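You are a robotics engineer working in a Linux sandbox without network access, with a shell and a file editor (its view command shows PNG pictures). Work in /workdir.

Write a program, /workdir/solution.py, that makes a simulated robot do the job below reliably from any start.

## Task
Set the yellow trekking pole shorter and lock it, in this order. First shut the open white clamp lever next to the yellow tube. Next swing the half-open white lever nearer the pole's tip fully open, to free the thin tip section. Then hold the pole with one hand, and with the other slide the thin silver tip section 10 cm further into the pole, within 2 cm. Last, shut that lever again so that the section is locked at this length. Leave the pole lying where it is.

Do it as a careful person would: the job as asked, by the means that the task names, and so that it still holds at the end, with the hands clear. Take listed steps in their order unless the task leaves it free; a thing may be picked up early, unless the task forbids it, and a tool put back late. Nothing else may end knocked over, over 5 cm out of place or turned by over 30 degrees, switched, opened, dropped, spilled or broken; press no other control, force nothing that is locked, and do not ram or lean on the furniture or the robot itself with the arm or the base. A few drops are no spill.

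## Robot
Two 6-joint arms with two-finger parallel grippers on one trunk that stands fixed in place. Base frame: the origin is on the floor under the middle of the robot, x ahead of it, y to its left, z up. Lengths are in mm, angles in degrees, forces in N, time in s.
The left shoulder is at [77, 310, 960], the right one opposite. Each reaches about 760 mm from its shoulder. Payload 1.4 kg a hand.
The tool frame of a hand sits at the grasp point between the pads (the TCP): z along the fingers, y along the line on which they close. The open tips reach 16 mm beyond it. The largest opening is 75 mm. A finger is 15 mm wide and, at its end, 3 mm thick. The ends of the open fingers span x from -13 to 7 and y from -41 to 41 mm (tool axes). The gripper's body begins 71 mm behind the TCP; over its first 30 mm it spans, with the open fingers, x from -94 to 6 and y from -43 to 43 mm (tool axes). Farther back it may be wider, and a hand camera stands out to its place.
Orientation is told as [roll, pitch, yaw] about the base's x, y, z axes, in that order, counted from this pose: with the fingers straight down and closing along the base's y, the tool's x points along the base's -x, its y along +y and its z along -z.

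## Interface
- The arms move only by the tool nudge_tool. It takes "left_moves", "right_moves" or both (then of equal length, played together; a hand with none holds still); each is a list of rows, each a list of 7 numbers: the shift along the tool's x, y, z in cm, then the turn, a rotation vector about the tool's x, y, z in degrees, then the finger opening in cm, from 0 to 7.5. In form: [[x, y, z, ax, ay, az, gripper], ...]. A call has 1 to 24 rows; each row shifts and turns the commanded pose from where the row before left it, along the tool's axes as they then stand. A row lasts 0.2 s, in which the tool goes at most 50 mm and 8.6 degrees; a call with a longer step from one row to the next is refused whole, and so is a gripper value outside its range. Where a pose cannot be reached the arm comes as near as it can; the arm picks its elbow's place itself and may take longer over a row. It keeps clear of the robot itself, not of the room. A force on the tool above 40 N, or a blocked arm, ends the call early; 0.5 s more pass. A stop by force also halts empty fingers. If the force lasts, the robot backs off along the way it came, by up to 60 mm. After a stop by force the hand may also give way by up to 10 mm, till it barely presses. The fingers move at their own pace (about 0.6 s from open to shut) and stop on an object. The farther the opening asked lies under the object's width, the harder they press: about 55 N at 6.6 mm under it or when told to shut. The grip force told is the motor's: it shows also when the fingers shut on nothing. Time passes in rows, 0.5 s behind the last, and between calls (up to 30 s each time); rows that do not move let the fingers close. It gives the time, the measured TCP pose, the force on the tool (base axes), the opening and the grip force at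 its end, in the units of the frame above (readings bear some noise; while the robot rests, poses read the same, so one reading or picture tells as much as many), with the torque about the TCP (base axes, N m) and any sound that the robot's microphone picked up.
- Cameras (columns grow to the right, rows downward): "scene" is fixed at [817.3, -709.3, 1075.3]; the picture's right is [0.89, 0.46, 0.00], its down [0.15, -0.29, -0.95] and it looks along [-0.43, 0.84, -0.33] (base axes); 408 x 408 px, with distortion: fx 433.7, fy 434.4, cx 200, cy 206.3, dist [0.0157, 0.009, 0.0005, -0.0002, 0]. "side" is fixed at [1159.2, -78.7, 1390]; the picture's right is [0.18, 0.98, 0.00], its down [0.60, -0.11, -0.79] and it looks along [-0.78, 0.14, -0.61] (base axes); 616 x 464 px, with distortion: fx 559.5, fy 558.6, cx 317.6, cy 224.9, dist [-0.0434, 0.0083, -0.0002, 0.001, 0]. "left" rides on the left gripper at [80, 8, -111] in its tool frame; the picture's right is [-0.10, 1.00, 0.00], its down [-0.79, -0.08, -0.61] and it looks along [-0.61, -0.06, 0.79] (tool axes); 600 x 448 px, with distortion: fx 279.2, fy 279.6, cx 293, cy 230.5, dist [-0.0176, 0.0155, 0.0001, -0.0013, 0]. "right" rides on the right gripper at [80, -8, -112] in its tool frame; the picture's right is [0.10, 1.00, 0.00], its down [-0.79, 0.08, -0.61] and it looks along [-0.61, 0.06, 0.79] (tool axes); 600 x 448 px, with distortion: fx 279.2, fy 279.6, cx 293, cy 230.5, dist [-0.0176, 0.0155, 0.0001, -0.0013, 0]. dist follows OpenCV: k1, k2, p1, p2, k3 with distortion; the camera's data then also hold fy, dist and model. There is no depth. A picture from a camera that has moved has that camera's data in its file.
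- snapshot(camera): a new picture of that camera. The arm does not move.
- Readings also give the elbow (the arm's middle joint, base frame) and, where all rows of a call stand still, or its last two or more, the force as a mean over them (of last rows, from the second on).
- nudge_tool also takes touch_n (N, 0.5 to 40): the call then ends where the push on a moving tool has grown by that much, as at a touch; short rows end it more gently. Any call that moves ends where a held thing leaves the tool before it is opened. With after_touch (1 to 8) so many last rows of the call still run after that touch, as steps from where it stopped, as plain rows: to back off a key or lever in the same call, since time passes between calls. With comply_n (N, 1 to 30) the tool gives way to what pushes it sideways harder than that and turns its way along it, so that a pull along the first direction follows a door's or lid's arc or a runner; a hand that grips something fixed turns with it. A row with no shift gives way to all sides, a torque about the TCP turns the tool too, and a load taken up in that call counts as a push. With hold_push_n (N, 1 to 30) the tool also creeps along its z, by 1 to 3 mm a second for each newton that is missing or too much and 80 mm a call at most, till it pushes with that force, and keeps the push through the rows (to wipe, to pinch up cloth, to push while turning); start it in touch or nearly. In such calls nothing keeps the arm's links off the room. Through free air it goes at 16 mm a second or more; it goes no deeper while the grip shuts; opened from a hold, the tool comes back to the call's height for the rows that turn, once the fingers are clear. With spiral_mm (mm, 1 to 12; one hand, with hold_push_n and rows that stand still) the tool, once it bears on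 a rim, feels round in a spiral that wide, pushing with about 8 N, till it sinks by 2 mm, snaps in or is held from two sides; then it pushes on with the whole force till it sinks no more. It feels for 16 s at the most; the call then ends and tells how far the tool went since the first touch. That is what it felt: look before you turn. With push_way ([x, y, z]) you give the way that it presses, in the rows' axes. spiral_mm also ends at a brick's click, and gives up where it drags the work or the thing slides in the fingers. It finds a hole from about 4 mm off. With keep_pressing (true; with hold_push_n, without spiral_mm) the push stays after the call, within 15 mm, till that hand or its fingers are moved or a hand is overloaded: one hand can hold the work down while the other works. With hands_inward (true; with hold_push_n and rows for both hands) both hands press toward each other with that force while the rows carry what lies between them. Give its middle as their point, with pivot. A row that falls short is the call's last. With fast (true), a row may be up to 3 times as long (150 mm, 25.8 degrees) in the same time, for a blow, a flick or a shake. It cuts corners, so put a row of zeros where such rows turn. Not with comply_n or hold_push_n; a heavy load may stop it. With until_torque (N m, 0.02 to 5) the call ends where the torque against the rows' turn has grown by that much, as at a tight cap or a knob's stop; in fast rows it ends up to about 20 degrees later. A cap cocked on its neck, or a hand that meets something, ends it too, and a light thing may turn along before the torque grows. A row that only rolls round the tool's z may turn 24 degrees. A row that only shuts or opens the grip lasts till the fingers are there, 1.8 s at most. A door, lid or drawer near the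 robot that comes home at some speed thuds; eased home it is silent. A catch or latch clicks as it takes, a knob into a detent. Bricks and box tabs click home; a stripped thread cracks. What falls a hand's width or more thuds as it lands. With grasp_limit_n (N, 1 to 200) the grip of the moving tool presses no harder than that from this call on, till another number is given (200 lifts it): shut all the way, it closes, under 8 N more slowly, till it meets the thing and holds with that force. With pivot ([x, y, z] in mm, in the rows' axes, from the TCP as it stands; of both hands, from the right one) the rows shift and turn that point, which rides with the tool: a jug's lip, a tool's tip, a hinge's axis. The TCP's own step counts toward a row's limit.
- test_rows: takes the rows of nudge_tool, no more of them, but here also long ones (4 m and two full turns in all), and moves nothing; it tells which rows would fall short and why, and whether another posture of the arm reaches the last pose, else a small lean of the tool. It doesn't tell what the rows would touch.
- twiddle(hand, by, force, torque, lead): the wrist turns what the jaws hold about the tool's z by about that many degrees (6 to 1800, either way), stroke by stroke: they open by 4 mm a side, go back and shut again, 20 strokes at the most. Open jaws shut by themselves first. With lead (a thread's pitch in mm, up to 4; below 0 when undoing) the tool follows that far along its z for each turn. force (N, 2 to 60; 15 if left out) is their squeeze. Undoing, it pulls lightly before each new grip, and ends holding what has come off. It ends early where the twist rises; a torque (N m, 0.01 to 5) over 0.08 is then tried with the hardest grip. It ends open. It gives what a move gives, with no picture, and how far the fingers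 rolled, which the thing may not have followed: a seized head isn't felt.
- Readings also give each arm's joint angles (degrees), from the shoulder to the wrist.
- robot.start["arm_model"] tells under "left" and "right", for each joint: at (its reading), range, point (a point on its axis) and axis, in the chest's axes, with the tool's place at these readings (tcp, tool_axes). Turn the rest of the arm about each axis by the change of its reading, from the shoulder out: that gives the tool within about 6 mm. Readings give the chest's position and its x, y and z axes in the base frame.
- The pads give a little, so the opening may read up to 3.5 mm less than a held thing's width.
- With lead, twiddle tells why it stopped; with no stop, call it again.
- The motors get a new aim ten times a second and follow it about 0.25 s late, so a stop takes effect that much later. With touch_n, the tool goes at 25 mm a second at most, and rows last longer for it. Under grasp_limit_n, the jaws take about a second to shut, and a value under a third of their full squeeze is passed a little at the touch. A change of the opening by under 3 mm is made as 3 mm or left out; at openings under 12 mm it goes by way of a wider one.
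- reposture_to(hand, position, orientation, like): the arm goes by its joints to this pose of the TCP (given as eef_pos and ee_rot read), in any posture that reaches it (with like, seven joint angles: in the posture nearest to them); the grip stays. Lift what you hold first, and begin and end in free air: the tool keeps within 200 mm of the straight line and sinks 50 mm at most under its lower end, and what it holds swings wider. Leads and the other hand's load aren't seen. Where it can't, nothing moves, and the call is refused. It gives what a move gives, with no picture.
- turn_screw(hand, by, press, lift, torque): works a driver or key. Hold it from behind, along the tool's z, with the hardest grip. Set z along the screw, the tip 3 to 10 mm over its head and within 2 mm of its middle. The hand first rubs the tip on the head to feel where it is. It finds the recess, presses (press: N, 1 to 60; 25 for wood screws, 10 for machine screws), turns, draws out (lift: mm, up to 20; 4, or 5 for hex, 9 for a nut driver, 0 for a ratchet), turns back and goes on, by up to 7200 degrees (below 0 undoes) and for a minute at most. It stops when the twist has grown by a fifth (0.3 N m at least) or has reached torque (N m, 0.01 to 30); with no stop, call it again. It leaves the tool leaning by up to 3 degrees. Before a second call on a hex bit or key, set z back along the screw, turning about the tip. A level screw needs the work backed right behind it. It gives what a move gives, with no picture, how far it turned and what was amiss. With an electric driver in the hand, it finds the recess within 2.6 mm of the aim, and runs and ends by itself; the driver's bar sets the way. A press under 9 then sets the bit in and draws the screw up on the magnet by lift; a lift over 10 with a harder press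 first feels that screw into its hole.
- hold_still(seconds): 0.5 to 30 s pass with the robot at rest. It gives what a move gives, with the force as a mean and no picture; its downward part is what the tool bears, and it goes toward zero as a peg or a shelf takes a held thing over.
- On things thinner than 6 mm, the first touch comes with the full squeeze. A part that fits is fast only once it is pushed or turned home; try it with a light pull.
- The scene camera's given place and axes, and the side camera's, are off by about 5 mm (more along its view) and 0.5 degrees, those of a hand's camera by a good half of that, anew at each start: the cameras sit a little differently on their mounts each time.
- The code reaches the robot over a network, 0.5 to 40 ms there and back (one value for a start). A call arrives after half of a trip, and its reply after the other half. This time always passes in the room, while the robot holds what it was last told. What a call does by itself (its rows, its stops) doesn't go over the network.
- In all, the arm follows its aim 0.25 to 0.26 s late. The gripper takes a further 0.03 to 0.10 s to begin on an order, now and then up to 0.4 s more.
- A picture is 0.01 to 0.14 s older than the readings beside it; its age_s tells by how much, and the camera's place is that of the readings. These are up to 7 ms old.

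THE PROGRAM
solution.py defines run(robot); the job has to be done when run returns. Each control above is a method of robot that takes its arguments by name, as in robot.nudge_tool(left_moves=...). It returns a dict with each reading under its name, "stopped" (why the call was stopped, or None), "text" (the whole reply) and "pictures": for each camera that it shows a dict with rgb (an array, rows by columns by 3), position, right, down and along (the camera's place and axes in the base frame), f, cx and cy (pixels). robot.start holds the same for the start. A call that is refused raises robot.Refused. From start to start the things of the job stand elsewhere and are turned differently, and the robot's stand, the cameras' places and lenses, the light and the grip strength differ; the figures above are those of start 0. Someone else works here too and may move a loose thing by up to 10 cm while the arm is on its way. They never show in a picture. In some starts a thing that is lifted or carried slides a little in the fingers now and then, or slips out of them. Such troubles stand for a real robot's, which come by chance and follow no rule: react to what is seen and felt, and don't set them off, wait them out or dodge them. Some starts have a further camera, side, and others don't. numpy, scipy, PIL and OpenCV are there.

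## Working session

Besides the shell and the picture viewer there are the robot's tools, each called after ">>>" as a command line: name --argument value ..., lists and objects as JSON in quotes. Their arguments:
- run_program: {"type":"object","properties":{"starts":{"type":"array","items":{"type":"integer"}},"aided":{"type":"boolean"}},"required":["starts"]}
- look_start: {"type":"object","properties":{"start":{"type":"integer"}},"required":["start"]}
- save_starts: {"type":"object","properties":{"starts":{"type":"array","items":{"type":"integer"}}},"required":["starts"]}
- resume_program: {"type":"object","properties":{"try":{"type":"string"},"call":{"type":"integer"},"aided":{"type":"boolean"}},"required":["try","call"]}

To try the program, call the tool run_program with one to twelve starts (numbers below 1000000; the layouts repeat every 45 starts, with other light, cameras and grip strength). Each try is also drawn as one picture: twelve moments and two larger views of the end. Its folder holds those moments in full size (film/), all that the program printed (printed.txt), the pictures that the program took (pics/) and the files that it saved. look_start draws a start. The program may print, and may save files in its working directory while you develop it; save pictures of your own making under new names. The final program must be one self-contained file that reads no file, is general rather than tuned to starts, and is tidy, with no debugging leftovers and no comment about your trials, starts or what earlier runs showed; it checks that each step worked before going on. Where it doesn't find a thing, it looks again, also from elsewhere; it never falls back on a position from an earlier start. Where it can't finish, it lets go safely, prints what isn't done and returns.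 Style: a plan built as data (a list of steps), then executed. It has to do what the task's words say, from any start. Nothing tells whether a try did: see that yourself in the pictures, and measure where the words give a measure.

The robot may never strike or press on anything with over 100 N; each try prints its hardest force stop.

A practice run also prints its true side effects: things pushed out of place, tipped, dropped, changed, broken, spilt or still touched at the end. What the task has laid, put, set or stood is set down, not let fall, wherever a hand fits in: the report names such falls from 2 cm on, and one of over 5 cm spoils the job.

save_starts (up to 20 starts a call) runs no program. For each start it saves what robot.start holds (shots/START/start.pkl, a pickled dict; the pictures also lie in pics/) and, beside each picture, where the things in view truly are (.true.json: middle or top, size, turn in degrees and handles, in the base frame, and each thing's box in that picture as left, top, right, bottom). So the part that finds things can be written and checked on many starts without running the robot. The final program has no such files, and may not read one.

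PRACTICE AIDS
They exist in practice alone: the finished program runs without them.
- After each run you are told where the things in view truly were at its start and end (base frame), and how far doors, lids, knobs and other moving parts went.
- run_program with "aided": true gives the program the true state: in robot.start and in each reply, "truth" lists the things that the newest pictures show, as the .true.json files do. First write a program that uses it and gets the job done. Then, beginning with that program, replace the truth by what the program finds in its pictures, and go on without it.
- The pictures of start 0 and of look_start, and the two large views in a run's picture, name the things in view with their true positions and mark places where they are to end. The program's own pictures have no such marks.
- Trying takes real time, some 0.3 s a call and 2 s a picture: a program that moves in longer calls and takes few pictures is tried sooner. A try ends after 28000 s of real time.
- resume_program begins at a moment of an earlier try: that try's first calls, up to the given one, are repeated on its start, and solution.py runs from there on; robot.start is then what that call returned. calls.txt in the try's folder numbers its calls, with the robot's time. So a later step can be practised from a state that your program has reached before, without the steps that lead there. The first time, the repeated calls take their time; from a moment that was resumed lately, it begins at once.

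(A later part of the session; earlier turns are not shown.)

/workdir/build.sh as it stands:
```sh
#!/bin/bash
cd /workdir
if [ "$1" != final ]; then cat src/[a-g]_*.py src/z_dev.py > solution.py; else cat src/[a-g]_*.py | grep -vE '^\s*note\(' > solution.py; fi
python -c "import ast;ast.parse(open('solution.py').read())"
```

>>> run_program --starts '[190,193,168]' --aided true

```text
start 190: the program ran to its end; ended at 366 s after 210 calls; force stops 0; side effects: none; picture: runs/038_start190/film.png
truly, at the start (base frame, mm): pole eight upper lever middle [373.0, 9.0, 742.0], turned to 110.0 degrees (shut 0.0, open 110.0); pole eight lower lever middle [346.0, -136.0, 742.0], turned to 60.0 degrees (shut 0.0, open 110.0); number eight trekking pole middle [443.0, 227.0, 729.0], turned -103.0 degrees; pole eight lower section middle [350.0, -176.0, 721.0], slid to 200.0 (shut 0.0, open 330.0); pole eight middle section middle [399.0, 34.0, 722.0], slid to 100.0 (shut 0.0, open 340.0); wrist strap middle [582.0, -360.0, 724.0]; spares drawer middle [412.0, -325.0, 593.0], slid to 0.0 (shut 0.0, open 300.0); tool drawer middle [412.0, 212.0, 593.0], slid to 0.0 (shut 0.0, open 300.0); wrist strap middle [643.0, 21.0, 715.0]; wrist strap middle [637.0, -204.0, 715.0]
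truly, at the end (base frame, mm): pole eight upper lever middle [384.0, 7.0, 735.0], turned to -0.0 degrees (shut 0.0, open 110.0); pole eight lower lever middle [350.0, -136.0, 734.0], turned to -0.0 degrees (shut 0.0, open 110.0); number eight trekking pole middle [441.0, 229.0, 729.0], turned -103.0 degrees; pole eight lower section middle [373.0, -76.0, 721.0], slid to 97.9 (shut 0.0, open 330.0); pole eight middle section middle [398.0, 35.0, 722.0], slid to 100.3 (shut 0.0, open 340.0); wrist strap middle [491.0, 433.0, 726.0]; spares drawer middle [412.0, -325.0, 593.0], slid to 0.0 (shut 0.0, open 300.0); wrist strap middle [582.0, -360.0, 724.0]; wrist strap middle [637.0, -204.0, 715.0]; wrist strap middle [643.0, 21.0, 715.0]; wrist strap middle [674.0, -295.0, 716.0]; wrist strap middle [676.0, -136.0, 716.0]; wrist strap middle [664.0, -62.0, 716.0]; wrist strap middle [731.0, -18.0, 730.0]; wrist strap middle [736.0, -95.0, 730.0]
truly, parts that move: pole eight upper lever turns from 0 (shut) to 110 (open) degrees: 110 at the start, -0 to 110 on the way, -0 at the end; pole eight lower lever turns from 0 (shut) to 110 (open) degrees: 60 at the start, -0 to 110 on the way, -0 at the end; pole eight lower section slides from 0 (shut) to 330 (open) mm: 200 at the start, 97.9 to 200 on the way, 97.9 at the end; pole eight middle section slides from 0 (shut) to 340 (open) mm: 100 at the start, 100 to 100.3 on the way, 100.3 at the end; spares drawer slides from 0 (shut) to 300 (open) mm: 0 at the start, 0 to 0 on the way, 0 at the end; tool drawer slides from 0 (shut) to 300 (open) mm: 0 at the start, 0 to 0 on the way, 0 at the end; pole eight upper thumb nut turns from 0 (shut) to 540 (open) degrees: 360 at the start, 360 to 360 on the way, 360 at the end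; pole eight lower thumb nut turns from 0 (shut) to 540 (open) degrees: 360 at the start, 360 to 360.6 on the way, 360.6 at the end
The pole is set shorter and locked.

start 193: the program ran to its end; ended at 338 s after 202 calls; force stops 0; side effects: none; picture: runs/038_start193/film.png
truly, at the start (base frame, mm): pole eight upper lever middle [452.0, -44.0, 742.0], turned to 110.0 degrees (shut 0.0, open 110.0); pole eight lower lever middle [493.0, 97.0, 742.0], turned to 60.0 degrees (shut 0.0, open 110.0); number eight trekking pole middle [361.0, -255.0, 729.0], turned 71.0 degrees; pole eight lower section middle [493.0, 138.0, 721.0], slid to 200.0 (shut 0.0, open 330.0); pole eight middle section middle [423.0, -67.0, 722.0], slid to 100.0 (shut 0.0, open 340.0); tool drawer middle [362.0, -188.0, 593.0], slid to 0.0 (shut 0.0, open 300.0)
truly, at the end (base frame, mm): pole eight upper lever middle [440.0, -41.0, 735.0], turned to -0.0 degrees (shut 0.0, open 110.0); pole eight lower lever middle [489.0, 98.0, 734.0], turned to -0.0 degrees (shut 0.0, open 110.0); number eight trekking pole middle [359.0, -255.0, 729.0], turned 71.0 degrees; pole eight lower section middle [460.0, 42.0, 721.0], slid to 99.4 (shut 0.0, open 330.0); pole eight middle section middle [422.0, -67.0, 722.0], slid to 100.3 (shut 0.0, open 340.0); wrist strap middle [288.0, -452.0, 726.0]; pole eight upper thumb nut middle [448.0, -45.0, 712.0], turned to 360.0 degrees (shut 0.0, open 540.0); wrist strap middle [592.0, -379.0, 715.0]; wrist strap middle [614.0, -462.0, 716.0]; wrist strap middle [681.0, -418.0, 730.0]; wrist strap middle [626.0, -536.0, 716.0]; wrist strap middle [686.0, -495.0, 730.0]; wrist strap middle [587.0, -604.0, 715.0]
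truly, parts that move: pole eight upper lever turns from 0 (shut) to 110 (open) degrees: 110 at the start, -0 to 110 on the way, -0 at the end; pole eight lower lever turns from 0 (shut) to 110 (open) degrees: 60 at the start, -0 to 110 on the way, -0 at the end; pole eight lower section slides from 0 (shut) to 330 (open) mm: 200 at the start, 99.3 to 200 on the way, 99.4 at the end; pole eight middle section slides from 0 (shut) to 340 (open) mm: 100 at the start, 100 to 100.3 on the way, 100.3 at the end; tool drawer slides from 0 (shut) to 300 (open) mm: 0 at the start, 0 to 0 on the way, 0 at the end; pole eight upper thumb nut turns from 0 (shut) to 540 (open) degrees: 360 at the start, 360 to 360 on the way, 360 at the end
The pole is set shorter and locked.

start 168: the program ran to its end; ended at 388 s after 227 calls; force stops 0; side effects: none; picture: runs/038_start168/film.png
truly, at the start (base frame, mm): pole eight upper lever middle [490.0, 210.0, 742.0], turned to 110.0 degrees (shut 0.0, open 110.0); pole eight lower lever middle [553.0, 343.0, 742.0], turned to 60.0 degrees (shut 0.0, open 110.0); number eight trekking pole middle [367.0, 16.0, 729.0], turned 62.0 degrees; pole eight lower section middle [560.0, 383.0, 721.0], slid to 200.0 (shut 0.0, open 330.0); wrist strap middle [266.0, -167.0, 727.0]; pole eight middle section middle [458.0, 192.0, 722.0], slid to 100.0 (shut 0.0, open 340.0); wrist strap middle [593.0, 71.0, 715.0]; wrist strap middle [614.0, -12.0, 716.0]; wrist strap middle [587.0, -154.0, 715.0]; tool drawer middle [362.0, 262.0, 593.0], slid to 0.0 (shut 0.0, open 300.0); wrist strap middle [626.0, -86.0, 716.0]; spares drawer middle [362.0, -275.0, 593.0], slid to 0.0 (shut 0.0, open 300.0); wrist strap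 middle [532.0, -310.0, 724.0]; wrist strap middle [681.0, 32.0, 730.0]; wrist strap middle [686.0, -45.0, 730.0]
truly, at the end (base frame, mm): pole eight upper lever middle [478.0, 213.0, 735.0], turned to -0.0 degrees (shut 0.0, open 110.0); pole eight lower lever middle [548.0, 343.0, 734.0], turned to -0.0 degrees (shut 0.0, open 110.0); number eight trekking pole middle [365.0, 14.0, 729.0], turned 62.0 degrees; pole eight lower section middle [515.0, 299.0, 721.0], slid to 107.3 (shut 0.0, open 330.0); pole eight upper thumb nut middle [486.0, 209.0, 712.0], turned to 360.0 degrees (shut 0.0, open 540.0); pole eight middle section middle [457.0, 191.0, 722.0], slid to 100.6 (shut 0.0, open 340.0); wrist strap middle [264.0, -169.0, 727.0]; wrist strap middle [593.0, 71.0, 715.0]; wrist strap middle [614.0, -12.0, 716.0]; wrist strap middle [681.0, 32.0, 730.0]; wrist strap middle [626.0, -86.0, 716.0]; wrist strap middle [587.0, -154.0, 715.0]; wrist strap middle [686.0, -45.0, 730.0]; number one trekking pole middle [884.0, 74.0, 732.0], turned 2.0 degrees; wrist strap middle [532.0, -310.0, 724.0]; wrist strap middle [624.0, -245.0, 716.0]
truly, parts that move: pole eight upper lever turns from 0 (shut) to 110 (open) degrees: 110 at the start, -0 to 110 on the way, -0 at the end; pole eight lower lever turns from 0 (shut) to 110 (open) degrees: 60 at the start, -0 to 110 on the way, -0 at the end; pole eight lower section slides from 0 (shut) to 330 (open) mm: 200 at the start, 107.3 to 201.7 on the way, 107.3 at the end; pole eight middle section slides from 0 (shut) to 340 (open) mm: 100 at the start, 100 to 100.6 on the way, 100.6 at the end; tool drawer slides from 0 (shut) to 300 (open) mm: 0 at the start, 0 to 0 on the way, 0 at the end; spares drawer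 slides from 0 (shut) to 300 (open) mm: 0 at the start, 0 to 0 on the way, 0 at the end; pole eight upper thumb nut turns from 0 (shut) to 540 (open) degrees: 360 at the start, 360 to 360 on the way, 360 at the end; pole eight lower thumb nut turns from 0 (shut) to 540 (open) degrees: 360 at the start, 360 to 360 on the way, 360 at the end
The pole is set shorter and locked.
```

```bash
cd /workdir && ./build.sh final; for d in runs/038_*; do echo $d; grep -E "SILVER|SLID|PRINT|!!|GRIP|TOUCH" $d/log.txt | cut -c1-200; done; grep -A12 -E "TOUCH" runs/038_start190/log.txt | tail -13 | cut -c1-150
```

```text
runs/038_start168
   TOUCH 12.5 0.1 0.0 -1.0 -1.0 0.0 -0.1
   GRIP -0.3 -0.0 2.5 0.1 0.0 -1.0
   GRIPPED 0.8 -0.3 2.4 17.7
   SILVER 206.0 4.1 [-0 110 200 101]
   TOUCH -2.1 0.4 -0.3 -0.9 -0.9 -0.1 -0.4
   GRIP -2.4 1.5 3.4 0.4 -0.3 -0.9
   GRIPPED -1.8 -0.6 3.8 14.0
   SLID 79.7 93.3 99.7 drag 0.3 
   SILVER 111.0 5.9 [-0 110 107 101]
PRINT The pole is set shorter and locked.
runs/038_start190
   TOUCH 6.2 0.0 0.0 -1.0 1.0 0.0 0.0
   GRIP 0.5 -1.3 0.0 0.0 0.0 -1.0
   GRIPPED -0.3 -2.3 -0.9 17.6
   SILVER 202.0 4.8 [-0 110 200 100]
   TOUCH -3.5 -0.1 0.0 -1.0 1.0 0.0 -0.1
   GRIP -0.3 -0.8 -0.5 -0.1 0.0 -1.0
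   GRIPPED -0.8 -0.3 -0.5 13.4
   SLID 78.9 93.7 99.8 drag 0.1 
   SILVER 101.0 6.7 [-0 110 98 100]
PRINT The pole is set shorter and locked.
runs/038_start193
   TOUCH 0.9 0.0 0.0 -1.0 -1.0 0.0 0.0
   GRIP -1.8 2.2 -2.9 0.0 0.0 -1.0
   GRIPPED -1.8 1.8 -3.3 17.6
   SILVER 203.0 4.6 [-0 110 200 100]
   TOUCH -0.4 0.0 -0.1 -1.0 -1.0 0.0 -0.0
   GRIP 0.5 -0.7 0.7 0.0 -0.1 -1.0
   GRIPPED 0.6 -0.3 0.8 13.6
   SLID 74.7 89.9 100.1 drag 0.1 
   SILVER 104.0 5.8 [-0 110 99 100]
PRINT The pole is set shorter and locked.
   TOUCH -3.5 -0.1 0.0 -1.0 1.0 0.0 -0.1
  124 r to 331.6 0.0 -3.5 | at 331.7 3.2 -1.9 | F -0.8 0.4 -4.4 | o -221.2 -3.6 8.4 | dq -0.1 -0.6 -0.3 0.3 -0.2 -0.1
  125 r to 331.6 0.0 -3.5 | at 331.4 -3.1 -5.1 | F 0.6 -1.6 3.4 | o -221.2 -3.6 8.4 | dq -0.0 0.7 0.1 -0.1 -0.2 0.1
  126 r to 331.6 0.0 -3.5 | at 331.4 2.1 -3.5 | F -0.4 -0.8 -2.8 | o -221.2 -3.6 8.4 | dq 0.0 -0.6 -0.1 0.1 0.1 -0.3
  127 r to 333.1 0.0 10.9 | at 334.1 -2.7 10.7 | F 1.1 1.1 1.5 | o -221.2 -3.6 8.4 | dq 0.3 0.6 0.0 -0.1 0.2 0.4
  128 r to 331.8 1.9 5.0 | at 332.2 -0.7 4.5 | F 1.4 -2.1 1.9 | o -221.2 -3.6 8.4 | dq 0.2 0.4 -0.4 -0.3 0.2 0.4
   GRIP -0.3 -0.8 -0.5 -0.1 0.0 -1.0
  129 r fingers 0 -> 13.4
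   GRIPPED -0.8 -0.3 -0.5 13.4
  130 r to 316.7 -0.3 4.4 | at 322.9 -0.8 4.5 | F 5.0 -2.9 2.1 | o -221.3 -3.5 8.4 | dq 0.9 0.5 -0.5 -0.2 -0.9 0.9
  131 r to 301.7 -0.3 4.4 | at 308.7 -1.0 4.2 | F 4.7 -3.7 2.0 | o -221.2 -3.5 8.3 | dq 0.9 0.2 -0.2 -0.3 -1.1 1.0
  132 r to 286.7 -0.3 4.4 | at 295.6 -1.3 4.1 | F 4.7 -1.0 1.1 | o -221.2 -3.5 8.3 | dq 1.0 0.4 -0.7 0.2 -1.5 1.0
  133 r to 271.7 -0.3 4.4 | at 281.5 -1.4 3.9 | F 4.0 -0.6 0.3 | o -221.2 -3.5 8.4 | dq 1.0 0.3 -0.6 0.0 -1.7 1.0
```

```bash
cd /workdir && ./build.sh final && cp solution.py final_v8.py && cp -r src src_v8 && diff final_v7.py solution.py | head -70; grep -nE "note\(|truth|open\(|pickle" solution.py; python -m pyflakes solution.py 2>/dev/null | head
```

```text
438c438
<     """The length of the bare tip tube, by where the darker ferrule and its point best fit, and how clearly they do."""
---
>     """The length of the bare tip tube, by where the darker, tapering ferrule best fits, and how clearly it does."""
440,441c440,442
<     front = unit(pole.local(view.eye) * (0, 1, 1))
<     across = np.cross(np.eye(3)[0], front)
---
>     along, front = np.eye(3)[0], unit(pole.local(view.eye) * (0, 1, 1))
>     across = np.cross(along, front)
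>     x, y = unit(view.project(pole.world((MOUTH + 100) * along)) - view.project(pole.world(MOUTH * along)))
444c445
<         points = (MOUTH + lengths[:, None, None, None] + np.array(steps)[:, None, None]) * np.eye(3)[0] + np.array(offsets)
---
>         points = (MOUTH + lengths[:, None, None, None] + np.array(steps)[:, None, None]) * along + np.array(offsets)
446a448,451
>     def outline(steps, radius):
>         sides = [-radius * across, radius * across]
>         return (y * y - x * x) * mean(GRAIN[0], steps, sides) - 2 * x * y * mean(GRAIN[1], steps, sides)
> 
448,449c453,454
<     ring = sum(np.tanh(2 * (mean(DARK, steps, face) - mean(DARK, -steps, face)))
<                for steps in (np.arange(1, 4), np.arange(2, 12), np.arange(4, 30)))
---
>     darkening = [np.tanh(2 * (mean(DARK, steps, face) - mean(DARK, -steps, face)))
>                  for steps in (np.arange(1, 4), np.arange(2, 12), np.arange(4, 30))]
451c456,457
<     score = np.nan_to_num(ring) / 3 + np.nan_to_num(point)
---
>     taper = [outline(range(-30, 0, 2), 7.0), outline(range(2, 14, 2), 8.0), -outline(range(46, 68, 2), 7.5)]
>     score = np.nansum([*darkening, point, *taper], 0) / 3
1252a1259
>         worker.opening = opening
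1254d1260
<         worker.set_fingers(opening)
1215:    def swing_open(self, lever):
1229:            self.swing_open(lever)
```

>>> run_program --starts '[202,203,208,209,210,211,214,215,217,218,219,221]'

```text
start 202: the program ran to its end; ended at 370 s after 218 calls; force stops 0; side effects: none; picture: runs/039_start202/film.png
truly, at the start (base frame, mm): pole eight upper lever middle [432.0, -2.0, 742.0], turned to 110.0 degrees (shut 0.0, open 110.0); pole eight lower lever middle [473.0, 139.0, 742.0], turned to 60.0 degrees (shut 0.0, open 110.0); number eight trekking pole middle [340.0, -212.0, 729.0], turned 71.0 degrees; pole eight lower section middle [474.0, 180.0, 721.0], slid to 200.0 (shut 0.0, open 330.0); pole eight middle section middle [403.0, -24.0, 722.0], slid to 100.0 (shut 0.0, open 340.0); tool drawer middle [442.0, -70.0, 593.0], slid to 0.0 (shut 0.0, open 300.0); wrist strap middle [469.0, -369.0, 715.0]; wrist strap middle [269.0, -409.0, 727.0]; wrist strap middle [425.0, -442.0, 716.0]
truly, at the end (base frame, mm): pole eight upper lever middle [420.0, 1.0, 735.0], turned to -0.0 degrees (shut 0.0, open 110.0); pole eight lower lever middle [469.0, 140.0, 734.0], turned to -0.0 degrees (shut 0.0, open 110.0); number eight trekking pole middle [338.0, -213.0, 729.0], turned 70.0 degrees; pole eight lower section middle [442.0, 87.0, 721.0], slid to 103.1 (shut 0.0, open 330.0); pole eight upper thumb nut middle [428.0, -3.0, 712.0], turned to 360.0 degrees (shut 0.0, open 540.0); pole eight middle section middle [402.0, -25.0, 722.0], slid to 100.2 (shut 0.0, open 340.0); wrist strap middle [266.0, -409.0, 727.0]; wrist strap middle [469.0, -369.0, 715.0]; wrist strap middle [425.0, -442.0, 716.0];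 tool drawer middle [442.0, -70.0, 593.0], slid to 0.0 (shut 0.0, open 300.0); wrist strap middle [382.0, -503.0, 716.0]; wrist strap middle [505.0, -459.0, 730.0]; wrist strap middle [306.0, -524.0, 715.0]; wrist strap middle [453.0, -517.0, 730.0]; wrist strap middle [268.0, -615.0, 716.0]; wrist strap middle [445.0, -617.0, 729.0]
truly, parts that move: pole eight upper lever turns from 0 (shut) to 110 (open) degrees: 110 at the start, -0 to 110 on the way, -0 at the end; pole eight lower lever turns from 0 (shut) to 110 (open) degrees: 60 at the start, -0 to 110 on the way, -0 at the end; pole eight lower section slides from 0 (shut) to 330 (open) mm: 200 at the start, 103.1 to 200 on the way, 103.1 at the end; pole eight middle section slides from 0 (shut) to 340 (open) mm: 100 at the start, 100 to 100.2 on the way, 100.2 at the end; tool drawer slides from 0 (shut) to 300 (open) mm: 0 at the start, 0 to 0 on the way, 0 at the end; pole eight upper thumb nut turns from 0 (shut) to 540 (open) degrees: 360 at the start, 360 to 360 on the way, 360 at the end; pole eight lower thumb nut turns from 0 (shut) to 540 (open) degrees: 360 at the start, 360 to 360 on the way, 360 at the end
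The pole is set shorter and locked.

start 203: the program ran to its end; ended at 384 s after 217 calls; force stops 0; side effects: none; picture: runs/039_start203/film.png
truly, at the start (base frame, mm): pole eight upper lever middle [501.0, -25.0, 742.0], turned to 110.0 degrees (shut 0.0, open 110.0); pole eight lower lever middle [487.0, 121.0, 742.0], turned to 60.0 degrees (shut 0.0, open 110.0); number eight trekking pole middle [494.0, -255.0, 729.0], turned 93.0 degrees; pole eight lower section middle [472.0, 159.0, 721.0], slid to 200.0 (shut 0.0, open 330.0); pole eight middle section middle [482.0, -57.0, 722.0], slid to 100.0 (shut 0.0, open 340.0); tool drawer middle [362.0, -188.0, 593.0], slid to 0.0 (shut 0.0, open 300.0)
truly, at the end (base frame, mm): pole eight upper lever middle [493.0, -27.0, 735.0], turned to -0.0 degrees (shut 0.0, open 110.0); pole eight lower lever middle [488.0, 120.0, 734.0], turned to -0.0 degrees (shut 0.0, open 110.0); number eight trekking pole middle [495.0, -256.0, 729.0], turned 92.0 degrees; pole eight lower section middle [482.0, 60.0, 721.0], slid to 101.4 (shut 0.0, open 330.0); wrist strap middle [593.0, -379.0, 715.0]; pole eight middle section middle [486.0, -58.0, 722.0], slid to 100.1 (shut 0.0, open 340.0); wrist strap middle [499.0, -465.0, 727.0]; pole eight upper thumb nut middle [502.0, -27.0, 712.0], turned to 360.0 degrees (shut 0.0, open 540.0); wrist strap middle [614.0, -462.0, 716.0]; wrist strap middle [681.0, -418.0, 730.0]; wrist strap middle [686.0, -495.0, 730.0]; wrist strap middle [626.0, -536.0, 716.0]; wrist strap middle [587.0, -604.0, 715.0]; number one trekking pole middle [884.0, -375.0, 732.0], turned 2.0 degrees; number two trekking pole middle [887.0, -415.0, 732.0],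 turned 2.0 degrees; wrist strap middle [750.0, -572.0, 729.0]
truly, parts that move: pole eight upper lever turns from 0 (shut) to 110 (open) degrees: 110 at the start, -0 to 110 on the way, -0 at the end; pole eight lower lever turns from 0 (shut) to 110 (open) degrees: 60 at the start, -0 to 110 on the way, -0 at the end; pole eight lower section slides from 0 (shut) to 330 (open) mm: 200 at the start, 101.4 to 200 on the way, 101.4 at the end; pole eight middle section slides from 0 (shut) to 340 (open) mm: 100 at the start, 100 to 100.1 on the way, 100.1 at the end; tool drawer slides from 0 (shut) to 300 (open) mm: 0 at the start, 0 to 0 on the way, 0 at the end; pole eight upper thumb nut turns from 0 (shut) to 540 (open) degrees: 360 at the start, 360 to 360 on the way, 360 at the end
The pole is set shorter and locked.

start 208: the program ran to its end; ended at 331 s after 172 calls; force stops 0; side effects: none; picture: runs/039_start208/film.png
truly, at the start (base frame, mm): pole eight upper lever middle [413.0, 75.0, 742.0], turned to 110.0 degrees (shut 0.0, open 110.0); pole eight lower lever middle [375.0, -67.0, 742.0], turned to 60.0 degrees (shut 0.0, open 110.0); number eight trekking pole middle [500.0, 287.0, 729.0], turned -108.0 degrees; pole eight lower section middle [376.0, -108.0, 721.0], slid to 200.0 (shut 0.0, open 330.0); pole eight middle section middle [442.0, 98.0, 722.0], slid to 100.0 (shut 0.0, open 340.0); spares drawer middle [512.0, -275.0, 593.0], slid to 0.0 (shut 0.0, open 300.0); wrist strap middle [682.0, -310.0, 724.0]; wrist strap middle [737.0, -155.0, 715.0]
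truly, at the end (base frame, mm): pole eight upper lever middle [425.0, 72.0, 735.0], turned to -0.0 degrees (shut 0.0, open 110.0); pole eight lower lever middle [379.0, -68.0, 734.0], turned to -0.0 degrees (shut 0.0, open 110.0); number eight trekking pole middle [500.0, 288.0, 729.0], turned -108.0 degrees; pole eight lower section middle [406.0, -13.0, 721.0], slid to 101.5 (shut 0.0, open 330.0); tool drawer middle [512.0, 262.0, 593.0], slid to 0.0 (shut 0.0, open 300.0); pole eight middle section middle [441.0, 99.0, 722.0], slid to 100.2 (shut 0.0, open 340.0); wrist strap middle [566.0, 487.0, 726.0]; pole eight upper thumb nut middle [417.0, 76.0, 712.0], turned to 360.0 degrees (shut 0.0, open 540.0); spares drawer middle [512.0, -275.0, 593.0], slid to 0.0 (shut 0.0, open 300.0); wrist strap middle [743.0, 71.0, 715.0]; wrist strap middle [682.0, -310.0, 724.0]; wrist strap middle [737.0, -155.0, 715.0]; wrist strap middle [774.0, -245.0, 716.0]; wrist strap middle [776.0, -86.0, 716.0]; wrist strap middle [764.0, -12.0, 716.0]; wrist strap middle [831.0, 32.0, 730.0]
truly, parts that move: pole eight upper lever turns from 0 (shut) to 110 (open) degrees: 110 at the start, -0 to 110 on the way, -0 at the end; pole eight lower lever turns from 0 (shut) to 110 (open) degrees: 60 at the start, -0 to 110 on the way, -0 at the end; pole eight lower section slides from 0 (shut) to 330 (open) mm: 200 at the start, 101.5 to 200 on the way, 101.5 at the end; pole eight middle section slides from 0 (shut) to 340 (open) mm: 100 at the start, 100 to 100.2 on the way, 100.2 at the end; spares drawer slides from 0 (shut) to 300 (open) mm: 0 at the start, 0 to 0 on the way, 0 at the end; tool drawer slides from 0 (shut) to 300 (open) mm: 0 at the start, 0 to 0 on the way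, 0 at the end; pole eight lower thumb nut turns from 0 (shut) to 540 (open) degrees: 360 at the start, 360 to 360 on the way, 360 at the end; pole eight upper thumb nut turns from 0 (shut) to 540 (open) degrees: 360 at the start, 360 to 360 on the way, 360 at the end
The pole is set shorter and locked.

start 209: the program ran to its end; ended at 408 s after 224 calls; force stops 0; side effects: none; picture: runs/039_start209/film.png
truly, at the start (base frame, mm): pole eight upper lever middle [503.0, 84.0, 741.0], turned to 110.0 degrees (shut 0.0, open 110.0); pole eight lower lever middle [454.0, -55.0, 741.0], turned to 60.0 degrees (shut 0.0, open 110.0); number eight trekking pole middle [607.0, 288.0, 729.0], turned -113.0 degrees; pole eight lower section middle [452.0, -95.0, 720.0], slid to 200.0 (shut 0.0, open 330.0); pole eight upper thumb nut middle [507.0, 83.0, 711.0], turned to 360.0 degrees (shut 0.0, open 540.0); pole eight middle section middle [534.0, 104.0, 721.0], slid to 100.0 (shut 0.0, open 340.0); pole eight lower thumb nut middle [451.0, -53.0, 710.0], turned to 360.0 degrees (shut 0.0, open 540.0); tool drawer middle [530.0, 265.0, 593.0], slid to 0.0 (shut 0.0, open 300.0)
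truly, at the end (base frame, mm): pole eight upper lever middle [519.0, 77.0, 734.0], turned to -0.0 degrees (shut 0.0, open 110.0); pole eight lower lever middle [461.0, -58.0, 733.0], turned to -0.0 degrees (shut 0.0, open 110.0); number eight trekking pole middle [614.0, 285.0, 729.0], turned -113.0 degrees; pole eight lower section middle [492.0, -7.0, 721.0], slid to 102.2 (shut 0.0, open 330.0); pole eight lower thumb nut middle [453.0, -54.0, 710.0], turned to 360.0 degrees (shut 0.0, open 540.0); pole eight middle section middle [538.0, 102.0, 721.0], slid to 100.0 (shut 0.0, open 340.0); pole eight upper thumb nut middle [511.0, 81.0, 711.0], turned to 360.0 degrees (shut 0.0, open 540.0); tool drawer middle [530.0, 265.0, 593.0], slid to 0.0 (shut 0.0, open 300.0); cross screwdriver middle [573.0, 163.0, 582.0], turned -41.0 degrees; wrist strap middle [829.0, 292.0, 715.0]; wrist strap middle [699.0, 476.0, 727.0]; wrist strap middle [902.0, 249.0, 716.0]; wrist strap middle [919.0, 328.0, 730.0]; wrist strap middle [963.0, 205.0, 716.0]; wrist strap middle [977.0, 276.0, 730.0]; wrist strap middle [984.0, 129.0, 715.0]
truly, parts that move: pole eight upper lever turns from 0 (shut) to 110 (open) degrees: 110 at the start, -0 to 110 on the way, -0 at the end; pole eight lower lever turns from 0 (shut) to 110 (open) degrees: 60 at the start, -0 to 110 on the way, -0 at the end; pole eight lower section slides from 0 (shut) to 330 (open) mm: 200 at the start, 102.2 to 200 on the way, 102.2 at the end; pole eight upper thumb nut turns from 0 (shut) to 540 (open) degrees: 360 at the start, 360 to 360 on the way, 360 at the end; pole eight middle section slides from 0 (shut) to 340 (open) mm: 100 at the start, 100 to 100 on the way, 100 at the end; pole eight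 lower thumb nut turns from 0 (shut) to 540 (open) degrees: 360 at the start, 360 to 360 on the way, 360 at the end; tool drawer slides from 0 (shut) to 300 (open) mm: 0 at the start, 0 to 0 on the way, 0 at the end; new lock lever handle turns from 0 (shut) to 110 (open) degrees: 110 at the start, 110 to 110 on the way, 110 at the end
The pole is set shorter and locked.

start 210: the program ran to its end; ended at 313 s after 172 calls; force stops 0; side effects: none; picture: runs/039_start210/film.png
truly, at the start (base frame, mm): pole eight upper lever middle [481.0, -19.0, 742.0], turned to 110.0 degrees (shut 0.0, open 110.0); pole eight lower lever middle [480.0, -166.0, 742.0], turned to 60.0 degrees (shut 0.0, open 110.0); number eight trekking pole middle [510.0, 209.0, 729.0], turned -93.0 degrees; pole eight lower section middle [491.0, -205.0, 721.0], slid to 200.0 (shut 0.0, open 330.0); pole eight middle section middle [502.0, 11.0, 722.0], slid to 100.0 (shut 0.0, open 340.0); pole eight lower thumb nut middle [477.0, -165.0, 711.0], turned to 360.0 degrees (shut 0.0, open 540.0); wrist strap middle [643.0, 71.0, 715.0]; wrist strap middle [582.0, -310.0, 724.0]; tool drawer middle [412.0, 262.0, 593.0], slid to 0.0 (shut 0.0, open 300.0); wrist strap middle [664.0, -12.0, 716.0]; spares drawer middle [412.0, -275.0, 593.0], slid to 0.0 (shut 0.0, open 300.0); wrist strap middle [637.0, -154.0, 715.0]; wrist strap middle [676.0, -86.0, 716.0]; wrist strap middle [524.0, 418.0, 727.0]
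truly, at the end (base frame, mm): pole eight upper lever middle [493.0, -18.0, 735.0], turned to -0.0 degrees (shut 0.0, open 110.0); pole eight lower lever middle [485.0, -165.0, 734.0], turned to -0.0 degrees (shut 0.0, open 110.0); number eight trekking pole middle [509.0, 210.0, 729.0], turned -93.0 degrees; pole eight lower section middle [497.0, -106.0, 721.0], slid to 101.7 (shut 0.0, open 330.0); pole eight lower thumb nut middle [477.0, -164.0, 711.0], turned to 360.0 degrees (shut 0.0, open 540.0); wrist strap middle [582.0, -310.0, 724.0]; wrist strap middle [637.0, -154.0, 715.0]; wrist strap middle [674.0, -245.0, 716.0]; wrist strap middle [643.0, 71.0, 715.0]; pole eight middle section middle [502.0, 12.0, 722.0], slid to 100.2 (shut 0.0, open 340.0); wrist strap middle [522.0, 419.0, 727.0]; wrist strap middle [711.0, -284.0, 726.0]; pole eight upper thumb nut middle [484.0, -17.0, 712.0], turned to 360.0 degrees (shut 0.0, open 540.0); wrist strap middle [676.0, -86.0, 716.0]; wrist strap middle [664.0, -12.0, 716.0]; wrist strap middle [731.0, 32.0, 730.0]
truly, parts that move: pole eight upper lever turns from 0 (shut) to 110 (open) degrees: 110 at the start, -0 to 110 on the way, -0 at the end; pole eight lower lever turns from 0 (shut) to 110 (open) degrees: 60 at the start, -0 to 110 on the way, -0 at the end; pole eight lower section slides from 0 (shut) to 330 (open) mm: 200 at the start, 101.7 to 200 on the way, 101.7 at the end; pole eight middle section slides from 0 (shut) to 340 (open) mm: 100 at the start, 100 to 100.2 on the way, 100.2 at the end; pole eight lower thumb nut turns from 0 (shut) to 540 (open) degrees: 360 at the start, 360 to 360 on the way, 360 at the end; tool drawer slides from 0 (shut) to 300 (open) mm: 0 at the start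, 0 to 0 on the way, 0 at the end; spares drawer slides from 0 (shut) to 300 (open) mm: 0 at the start, 0 to 0 on the way, 0 at the end; pole eight upper thumb nut turns from 0 (shut) to 540 (open) degrees: 360 at the start, 360 to 360 on the way, 360 at the end
The pole is set shorter and locked.

start 211: the program ran to its end; ended at 322 s after 174 calls; force stops 0; side effects: none; picture: runs/039_start211/film.png
truly, at the start (base frame, mm): pole eight upper lever middle [448.0, 162.0, 742.0], turned to 110.0 degrees (shut 0.0, open 110.0); pole eight lower lever middle [412.0, 19.0, 742.0], turned to 60.0 degrees (shut 0.0, open 110.0); number eight trekking pole middle [531.0, 375.0, 729.0], turned -107.0 degrees; pole eight lower section middle [413.0, -22.0, 721.0], slid to 200.0 (shut 0.0, open 330.0); pole eight upper thumb nut middle [452.0, 161.0, 712.0], turned to 360.0 degrees (shut 0.0, open 540.0); pole eight middle section middle [476.0, 185.0, 722.0], slid to 100.0 (shut 0.0, open 340.0); spares drawer middle [462.0, -275.0, 593.0], slid to 0.0 (shut 0.0, open 300.0); wrist strap middle [687.0, -154.0, 715.0]; wrist strap middle [632.0, -310.0, 724.0]; wrist strap middle [714.0, -12.0, 716.0]; wrist strap middle [726.0, -86.0, 716.0]; wrist strap middle [693.0, 71.0, 715.0]
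truly, at the end (base frame, mm): pole eight upper lever middle [459.0, 159.0, 735.0], turned to -0.0 degrees (shut 0.0, open 110.0); pole eight lower lever middle [417.0, 18.0, 734.0], turned to -0.0 degrees (shut 0.0, open 110.0); number eight trekking pole middle [529.0, 377.0, 729.0], turned -107.0 degrees; pole eight lower section middle [441.0, 72.0, 721.0], slid to 103.3 (shut 0.0, open 330.0); pole eight middle section middle [475.0, 186.0, 722.0], slid to 100.2 (shut 0.0, open 340.0); pole eight upper thumb nut middle [451.0, 162.0, 712.0], turned to 360.0 degrees (shut 0.0, open 540.0); wrist strap middle [591.0, 577.0, 727.0]; wrist strap middle [693.0, 71.0, 715.0]; wrist strap middle [714.0, -12.0, 716.0]; wrist strap middle [687.0, -154.0, 715.0]; wrist strap middle [726.0, -86.0, 716.0]; wrist strap middle [781.0, 32.0, 730.0]; wrist strap middle [786.0, -45.0, 730.0]; wrist strap middle [632.0, -310.0, 724.0]; wrist strap middle [724.0, -245.0, 716.0]
truly, parts that move: pole eight upper lever turns from 0 (shut) to 110 (open) degrees: 110 at the start, -0 to 110 on the way, -0 at the end; pole eight lower lever turns from 0 (shut) to 110 (open) degrees: 60 at the start, -0 to 110 on the way, -0 at the end; pole eight lower section slides from 0 (shut) to 330 (open) mm: 200 at the start, 103.3 to 200 on the way, 103.3 at the end; pole eight upper thumb nut turns from 0 (shut) to 540 (open) degrees: 360 at the start, 360 to 360 on the way, 360 at the end; pole eight middle section slides from 0 (shut) to 340 (open) mm: 100 at the start, 100 to 100.2 on the way, 100.2 at the end; spares drawer slides from 0 (shut) to 300 (open) mm: 0 at the start, 0 to 0 on the way, 0 at the end; tool drawer slides from 0 (shut) to 300 (open) mm: 0 at the start, 0 to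 0 on the way, 0 at the end; pole eight lower thumb nut turns from 0 (shut) to 540 (open) degrees: 360 at the start, 360 to 360 on the way, 360 at the end
The pole is set shorter and locked.

start 214: the program ran to its end; ended at 356 s after 204 calls; force stops 0; side effects: none; picture: runs/039_start214/film.png
truly, at the start (base frame, mm): pole eight upper lever middle [493.0, -43.0, 742.0], turned to 110.0 degrees (shut 0.0, open 110.0); pole eight lower lever middle [466.0, 102.0, 741.0], turned to 60.0 degrees (shut 0.0, open 110.0); number eight trekking pole middle [506.0, -272.0, 729.0], turned 98.0 degrees; pole eight lower section middle [448.0, 138.0, 720.0], slid to 200.0 (shut 0.0, open 330.0); wrist strap middle [531.0, -480.0, 727.0]; pole eight middle section middle [477.0, -76.0, 721.0], slid to 100.0 (shut 0.0, open 340.0); tool drawer middle [462.0, -288.0, 593.0], slid to 0.0 (shut 0.0, open 300.0)
truly, at the end (base frame, mm): pole eight upper lever middle [484.0, -46.0, 734.0], turned to -0.0 degrees (shut 0.0, open 110.0); pole eight lower lever middle [468.0, 100.0, 734.0], turned to -0.0 degrees (shut 0.0, open 110.0); number eight trekking pole middle [505.0, -274.0, 729.0], turned 96.0 degrees; pole eight lower section middle [467.0, 37.0, 721.0], slid to 99.8 (shut 0.0, open 330.0); pole eight middle section middle [480.0, -78.0, 721.0], slid to 100.0 (shut 0.0, open 340.0); tool drawer middle [462.0, -288.0, 593.0], slid to 0.0 (shut 0.0, open 300.0); wrist strap middle [526.0, -482.0, 727.0]; pole eight upper thumb nut middle [493.0, -46.0, 711.0], turned to 360.0 degrees (shut 0.0, open 540.0); wrist strap middle [692.0, -479.0, 715.0]; wrist strap middle [714.0, -562.0, 716.0]; wrist strap middle [781.0, -518.0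, 730.0]; wrist strap middle [726.0, -636.0, 716.0]; wrist strap middle [786.0, -595.0, 730.0]
truly, parts that move: pole eight upper lever turns from 0 (shut) to 110 (open) degrees: 110 at the start, -0 to 110 on the way, -0 at the end; pole eight lower lever turns from 0 (shut) to 110 (open) degrees: 60 at the start, -0 to 110 on the way, -0 at the end; pole eight lower section slides from 0 (shut) to 330 (open) mm: 200 at the start, 99.8 to 200 on the way, 99.8 at the end; pole eight middle section slides from 0 (shut) to 340 (open) mm: 100 at the start, 100 to 100 on the way, 100 at the end; tool drawer slides from 0 (shut) to 300 (open) mm: 0 at the start, 0 to 0 on the way, 0 at the end; pole eight upper thumb nut turns from 0 (shut) to 540 (open) degrees: 360 at the start, 360 to 360 on the way, 360 at the end; pole eight lower thumb nut turns from 0 (shut) to 540 (open) degrees: 360 at the start, 360 to 360 on the way, 360 at the end
The pole is set shorter and locked.

start 215: the program ran to its end; ended at 394 s after 219 calls; force stops 0; side effects: none; picture: runs/039_start215/film.png
truly, at the start (base frame, mm): pole eight upper lever middle [532.0, 10.0, 742.0], turned to 110.0 degrees (shut 0.0, open 110.0); pole eight lower lever middle [528.0, 157.0, 742.0], turned to 60.0 degrees (shut 0.0, open 110.0); number eight trekking pole middle [509.0, -218.0, 728.0], turned 88.0 degrees; pole eight lower section middle [516.0, 196.0, 721.0], slid to 200.0 (shut 0.0, open 330.0); pole eight middle section middle [511.0, -20.0, 722.0], slid to 100.0 (shut 0.0, open 340.0); number one trekking pole middle [725.0, 234.0, 732.0], turned 92.0 degrees; pole one middle section middle [719.0, 359.0, 726.0], slid to 27.0 (shut 0.0, open 340.0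); pole one lower section middle [718.0, 375.0, 726.0], slid to -0.0 (shut 0.0, open 330.0); number two trekking pole middle [765.0, 237.0, 732.0], turned 92.0 degrees; pole two middle section middle [759.0, 342.0, 726.0], slid to 0.0 (shut 0.0, open 340.0); pole two lower section middle [758.0, 358.0, 726.0], slid to 0.0 (shut 0.0, open 330.0); pole one upper lever middle [723.0, 464.0, 739.0], turned to -0.0 degrees (shut 0.0, open 110.0); number three trekking pole middle [802.0, 242.0, 733.0], turned 92.0 degrees; pole three middle section middle [797.0, 337.0, 726.0], slid to 0.0 (shut 0.0, open 340.0); pole three lower section middle [796.0, 353.0, 726.0], slid to -0.0 (shut 0.0, open 330.0)
truly, at the end (base frame, mm): pole eight upper lever middle [532.0, 9.0, 735.0], turned to -0.0 degrees (shut 0.0, open 110.0); pole eight lower lever middle [542.0, 156.0, 734.0], turned to -0.0 degrees (shut 0.0, open 110.0); number eight trekking pole middle [512.0, -219.0, 728.0], turned 86.0 degrees; pole eight lower section middle [530.0, 98.0, 721.0], slid to 103.4 (shut 0.0, open 330.0); pole eight middle section middle [522.0, -21.0, 722.0], slid to 100.0 (shut 0.0, open 340.0); number one trekking pole middle [725.0, 234.0, 732.0], turned 92.0 degrees; wrist strap middle [496.0, -428.0, 725.0]; tool drawer middle [538.0, -288.0, 593.0], slid to 0.0 (shut 0.0, open 300.0); wrist strap middle [768.0, 31.0, 730.0]; number two trekking pole middle [765.0, 237.0, 732.0], turned 92.0 degrees; wrist strap middle [729.0, -57.0, 715.0]; number three trekking pole middle [802.0, 242.0, 733.0], turned 92.0 degrees; wrist strap middle [812.0, -36.0, 716.0]; wrist strap middle [845.0, 36.0, 730.0]; number four trekking pole middle [842.0, 239.0, 735.0], turned 92.0 degrees;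 pole one middle section middle [719.0, 359.0, 726.0], slid to 27.0 (shut 0.0, open 340.0)
truly, parts that move: pole eight upper lever turns from 0 (shut) to 110 (open) degrees: 110 at the start, -0 to 110 on the way, -0 at the end; pole eight lower lever turns from 0 (shut) to 110 (open) degrees: 60 at the start, -0 to 110 on the way, -0 at the end; pole eight lower section slides from 0 (shut) to 330 (open) mm: 200 at the start, 103.4 to 200 on the way, 103.4 at the end; pole eight middle section slides from 0 (shut) to 340 (open) mm: 100 at the start, 100 to 100 on the way, 100 at the end; pole one middle section slides from 0 (shut) to 340 (open) mm: 27 at the start, 27 to 27 on the way, 27 at the end; pole one lower section slides from 0 (shut) to 330 (open) mm: -0 at the start, -0 to -0 on the way, -0 at the end; pole two middle section slides from 0 (shut) to 340 (open) mm: 0 at the start, 0 to 0 on the way, 0 at the end; pole two lower section slides from 0 (shut) to 330 (open) mm: 0 at the start, 0 to 0 on the way, 0 at the end
The pole is set shorter and locked.

start 217: the program ran to its end; ended at 338 s after 178 calls; force stops 0; side effects: none; picture: runs/039_start217/film.png
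truly, at the start (base frame, mm): pole eight upper lever middle [442.0, 97.0, 742.0], turned to 110.0 degrees (shut 0.0, open 110.0); pole eight lower lever middle [403.0, -45.0, 742.0], turned to 60.0 degrees (shut 0.0, open 110.0); number eight trekking pole middle [531.0, 309.0, 729.0], turned -108.0 degrees; pole eight lower section middle [404.0, -85.0, 721.0], slid to 200.0 (shut 0.0, open 330.0); pole eight middle section middle [471.0, 120.0, 722.0], slid to 100.0 (shut 0.0, open 340.0); pole eight lower thumb nut middle [400.0, -43.0, 711.0], turned to 360.0 degrees (shut 0.0, open 540.0); wrist strap middle [593.0, 21.0, 715.0]; wrist strap middle [587.0, -204.0, 715.0]; wrist strap middle [532.0, -360.0, 724.0]; wrist strap middle [626.0, -136.0, 716.0]; wrist strap middle [614.0, -62.0, 716.0]; wrist strap middle [624.0, -295.0, 716.0]; wrist strap middle [681.0, -18.0, 730.0]; wrist strap middle [686.0, -95.0, 730.0]; wrist strap middle [661.0, -334.0, 726.0]
truly, at the end (base frame, mm): pole eight upper lever middle [454.0, 94.0, 735.0], turned to -0.0 degrees (shut 0.0, open 110.0); pole eight lower lever middle [408.0, -46.0, 734.0], turned to -0.0 degrees (shut 0.0, open 110.0); number eight trekking pole middle [530.0, 310.0, 729.0], turned -108.0 degrees; pole eight lower section middle [434.0, 9.0, 721.0], slid to 102.1 (shut 0.0, open 330.0); wrist strap middle [587.0, -204.0, 715.0]; pole eight middle section middle [471.0, 121.0, 722.0], slid to 100.2 (shut 0.0, open 340.0); wrist strap middle [626.0, -136.0, 716.0]; wrist strap middle [598.0, 508.0, 727.0]; wrist strap middle [614.0, -62.0, 716.0]; pole eight upper thumb nut middle [446.0, 97.0, 712.0], turned to 360.0 degrees (shut 0.0, open 540.0); wrist strap middle [593.0, 21.0, 715.0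]; wrist strap middle [532.0, -360.0, 724.0]; wrist strap middle [624.0, -295.0, 716.0]; wrist strap middle [686.0, -95.0, 730.0]; wrist strap middle [681.0, -18.0, 730.0]; wrist strap middle [750.0, -172.0, 729.0]
truly, parts that move: pole eight upper lever turns from 0 (shut) to 110 (open) degrees: 110 at the start, -0 to 110 on the way, -0 at the end; pole eight lower lever turns from 0 (shut) to 110 (open) degrees: 60 at the start, -0 to 110 on the way, -0 at the end; pole eight lower section slides from 0 (shut) to 330 (open) mm: 200 at the start, 102.1 to 200 on the way, 102.1 at the end; pole eight middle section slides from 0 (shut) to 340 (open) mm: 100 at the start, 100 to 100.2 on the way, 100.2 at the end; pole eight lower thumb nut turns from 0 (shut) to 540 (open) degrees: 360 at the start, 360 to 360 on the way, 360 at the end; pole eight upper thumb nut turns from 0 (shut) to 540 (open) degrees: 360 at the start, 360 to 360 on the way, 360 at the end
The pole is set shorter and locked.

start 218: the program ran to its end; ended at 320 s after 172 calls; force stops 0; side effects: none; picture: runs/039_start218/film.png
truly, at the start (base frame, mm): pole eight upper lever middle [454.0, 79.0, 742.0], turned to 110.0 degrees (shut 0.0, open 110.0); pole eight lower lever middle [444.0, -68.0, 741.0], turned to 60.0 degrees (shut 0.0, open 110.0); number eight trekking pole middle [499.0, 304.0, 729.0], turned -97.0 degrees; pole eight lower section middle [452.0, -108.0, 720.0], slid to 200.0 (shut 0.0, open 330.0); pole eight lower thumb nut middle [440.0, -67.0, 710.0], turned to 360.0 degrees (shut 0.0, open 540.0); wrist strap middle [526.0, 511.0, 727.0]; pole eight middle section middle [478.0, 107.0, 721.0], slid to 100.0 (shut 0.0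, open 340.0)
truly, at the end (base frame, mm): pole eight upper lever middle [461.0, 80.0, 734.0], turned to -0.0 degrees (shut 0.0, open 110.0); pole eight lower lever middle [441.0, -65.0, 734.0], turned to -0.0 degrees (shut 0.0, open 110.0); number eight trekking pole middle [497.0, 306.0, 729.0], turned -98.0 degrees; pole eight lower section middle [457.0, -8.0, 721.0], slid to 103.1 (shut 0.0, open 330.0); pole eight lower thumb nut middle [432.0, -64.0, 710.0], turned to 360.0 degrees (shut 0.0, open 540.0); pole eight middle section middle [473.0, 109.0, 721.0], slid to 100.0 (shut 0.0, open 340.0); wrist strap middle [527.0, 513.0, 727.0]; tool drawer middle [530.0, 194.0, 593.0], slid to 0.0 (shut 0.0, open 300.0); pole eight upper thumb nut middle [452.0, 82.0, 711.0], turned to 360.0 degrees (shut 0.0, open 540.0); wrist strap middle [829.0, 222.0, 715.0]; wrist strap middle [919.0, 257.0, 730.0]; wrist strap middle [902.0, 178.0, 716.0]
truly, parts that move: pole eight upper lever turns from 0 (shut) to 110 (open) degrees: 110 at the start, -0 to 110 on the way, -0 at the end; pole eight lower lever turns from 0 (shut) to 110 (open) degrees: 60 at the start, -0 to 110 on the way, -0 at the end; pole eight lower section slides from 0 (shut) to 330 (open) mm: 200 at the start, 103.1 to 200 on the way, 103.1 at the end; pole eight lower thumb nut turns from 0 (shut) to 540 (open) degrees: 360 at the start, 360 to 360 on the way, 360 at the end; pole eight middle section slides from 0 (shut) to 340 (open) mm: 100 at the start, 100 to 100 on the way, 100 at the end; tool drawer slides from 0 (shut) to 300 (open) mm: 0 at the start, 0 to 0 on the way, 0 at the end; pole eight upper thumb nut turns from 0 (shut) to 540 (open) degrees: 360 at the start, 360 to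 360 on the way, 360 at the end; new lock lever handle turns from 0 (shut) to 110 (open) degrees: 110 at the start, 110 to 110 on the way, 110 at the end
The pole is set shorter and locked.

start 219: the program ran to its end; ended at 354 s after 208 calls; force stops 0; side effects: none; picture: runs/039_start219/film.png
truly, at the start (base frame, mm): pole eight upper lever middle [544.0, -29.0, 742.0], turned to 110.0 degrees (shut 0.0, open 110.0); pole eight lower lever middle [547.0, 118.0, 741.0], turned to 60.0 degrees (shut 0.0, open 110.0); number eight trekking pole middle [511.0, -256.0, 729.0], turned 86.0 degrees; pole eight lower section middle [537.0, 157.0, 720.0], slid to 200.0 (shut 0.0, open 330.0); pole eight middle section middle [522.0, -58.0, 721.0], slid to 100.0 (shut 0.0, open 340.0); tool drawer middle [412.0, -238.0, 593.0], slid to 0.0 (shut 0.0, open 300.0)
truly, at the end (base frame, mm): pole eight upper lever middle [538.0, -31.0, 734.0], turned to -0.0 degrees (shut 0.0, open 110.0); pole eight lower lever middle [551.0, 116.0, 734.0], turned to -0.0 degrees (shut 0.0, open 110.0); number eight trekking pole middle [512.0, -258.0, 729.0], turned 85.0 degrees; pole eight lower section middle [538.0, 61.0, 721.0], slid to 106.0 (shut 0.0, open 330.0); pole eight middle section middle [527.0, -60.0, 721.0], slid to 100.0 (shut 0.0, open 340.0); wrist strap middle [490.0, -466.0, 727.0]; wrist strap middle [642.0, -429.0, 715.0]; wrist strap middle [664.0, -512.0, 716.0]; wrist strap middle [731.0, -468.0, 730.0]; wrist strap middle [736.0, -545.0, 730.0]; wrist strap middle [676.0, -586.0, 716.0]; number one trekking pole middle [934.0, -426.0, 732.0], turned 2.0 degrees
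truly, parts that move: pole eight upper lever turns from 0 (shut) to 110 (open) degrees: 110 at the start, -0 to 110 on the way, -0 at the end; pole eight lower lever turns from 0 (shut) to 110 (open) degrees: 60 at the start, -0 to 110 on the way, -0 at the end; pole eight lower section slides from 0 (shut) to 330 (open) mm: 200 at the start, 106 to 200 on the way, 106 at the end; pole eight middle section slides from 0 (shut) to 340 (open) mm: 100 at the start, 100 to 100 on the way, 100 at the end; tool drawer slides from 0 (shut) to 300 (open) mm: 0 at the start, 0 to 0 on the way, 0 at the end; pole eight upper thumb nut turns from 0 (shut) to 540 (open) degrees: 360 at the start, 360 to 360 on the way, 360 at the end
The pole is set shorter and locked.

start 221: the program ran to its end; ended at 362 s after 201 calls; force stops 0; side effects: none; picture: runs/039_start221/film.png
truly, at the start (base frame, mm): pole eight upper lever middle [337.0, 106.0, 742.0], turned to 110.0 degrees (shut 0.0, open 110.0); pole eight lower lever middle [369.0, -37.0, 742.0], turned to 60.0 degrees (shut 0.0, open 110.0); number eight trekking pole middle [316.0, 335.0, 729.0], turned -80.0 degrees; pole eight lower section middle [389.0, -73.0, 721.0], slid to 200.0 (shut 0.0, open 330.0); pole eight middle section middle [352.0, 140.0, 722.0], slid to 100.0 (shut 0.0, open 340.0); pole eight upper thumb nut middle [341.0, 107.0, 712.0], turned to 360.0 degrees (shut 0.0, open 540.0); pole eight lower thumb nut middle [366.0, -37.0, 711.0], turned to 360.0 degrees (shut 0.0, open 540.0); wrist strap middle [532.0, -260.0, 724.0]; wrist strap middle [587.0, -104.0, 715.0]; wrist strap middle [593.0, 121.0, 715.0]; wrist strap middle [624.0, -195.0, 716.0]; spares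 drawer middle [362.0, -225.0, 593.0], slid to 0.0 (shut 0.0, open 300.0); wrist strap middle [614.0, 38.0, 716.0]; tool drawer middle [362.0, 312.0, 593.0], slid to 0.0 (shut 0.0, open 300.0); wrist strap middle [626.0, -36.0, 716.0]; wrist strap middle [661.0, -234.0, 726.0]
truly, at the end (base frame, mm): pole eight upper lever middle [349.0, 110.0, 735.0], turned to -0.0 degrees (shut 0.0, open 110.0); pole eight lower lever middle [374.0, -35.0, 734.0], turned to -0.0 degrees (shut 0.0, open 110.0); number eight trekking pole middle [316.0, 336.0, 729.0], turned -80.0 degrees; pole eight lower section middle [372.0, 23.0, 721.0], slid to 104.4 (shut 0.0, open 330.0); pole eight lower thumb nut middle [365.0, -36.0, 711.0], turned to 360.0 degrees (shut 0.0, open 540.0); wrist strap middle [587.0, -104.0, 715.0]; wrist strap middle [532.0, -260.0, 724.0]; pole eight middle section middle [352.0, 141.0, 722.0], slid to 100.2 (shut 0.0, open 340.0); tool drawer middle [362.0, 312.0, 593.0], slid to 0.0 (shut 0.0, open 300.0); wrist strap middle [283.0, 543.0, 727.0]; wrist strap middle [624.0, -195.0, 716.0]; wrist strap middle [626.0, -36.0, 716.0]; pole eight upper thumb nut middle [341.0, 109.0, 712.0], turned to 360.0 degrees (shut 0.0, open 540.0); spares drawer middle [362.0, -225.0, 593.0], slid to 0.0 (shut 0.0, open 300.0); wrist strap middle [614.0, 38.0, 716.0]; wrist strap middle [661.0, -234.0, 726.0]
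truly, parts that move: pole eight upper lever turns from 0 (shut) to 110 (open) degrees: 110 at the start, -0 to 110 on the way, -0 at the end; pole eight lower lever turns from 0 (shut) to 110 (open) degrees: 60 at the start, -0 to 110 on the way, -0 at the end; pole eight lower section slides from 0 (shut) to 330 (open) mm: 200 at the start, 104.4 to 200 on the way, 104.4 at the end; pole eight middle section slides from 0 (shut) to 340 (open) mm: 100 at the start, 100 to 100.2 on the way, 100.2 at the end; pole eight upper thumb nut turns from 0 (shut) to 540 (open) degrees: 360 at the start, 360 to 360 on the way, 360 at the end; pole eight lower thumb nut turns from 0 (shut) to 540 (open) degrees: 360 at the start, 360 to 360 on the way, 360 at the end; spares drawer slides from 0 (shut) to 300 (open) mm: 0 at the start, 0 to 0 on the way, 0 at the end; tool drawer slides from 0 (shut) to 300 (open) mm: 0 at the start, 0 to 0 on the way, 0 at the end
The pole is set shorter and locked.
```

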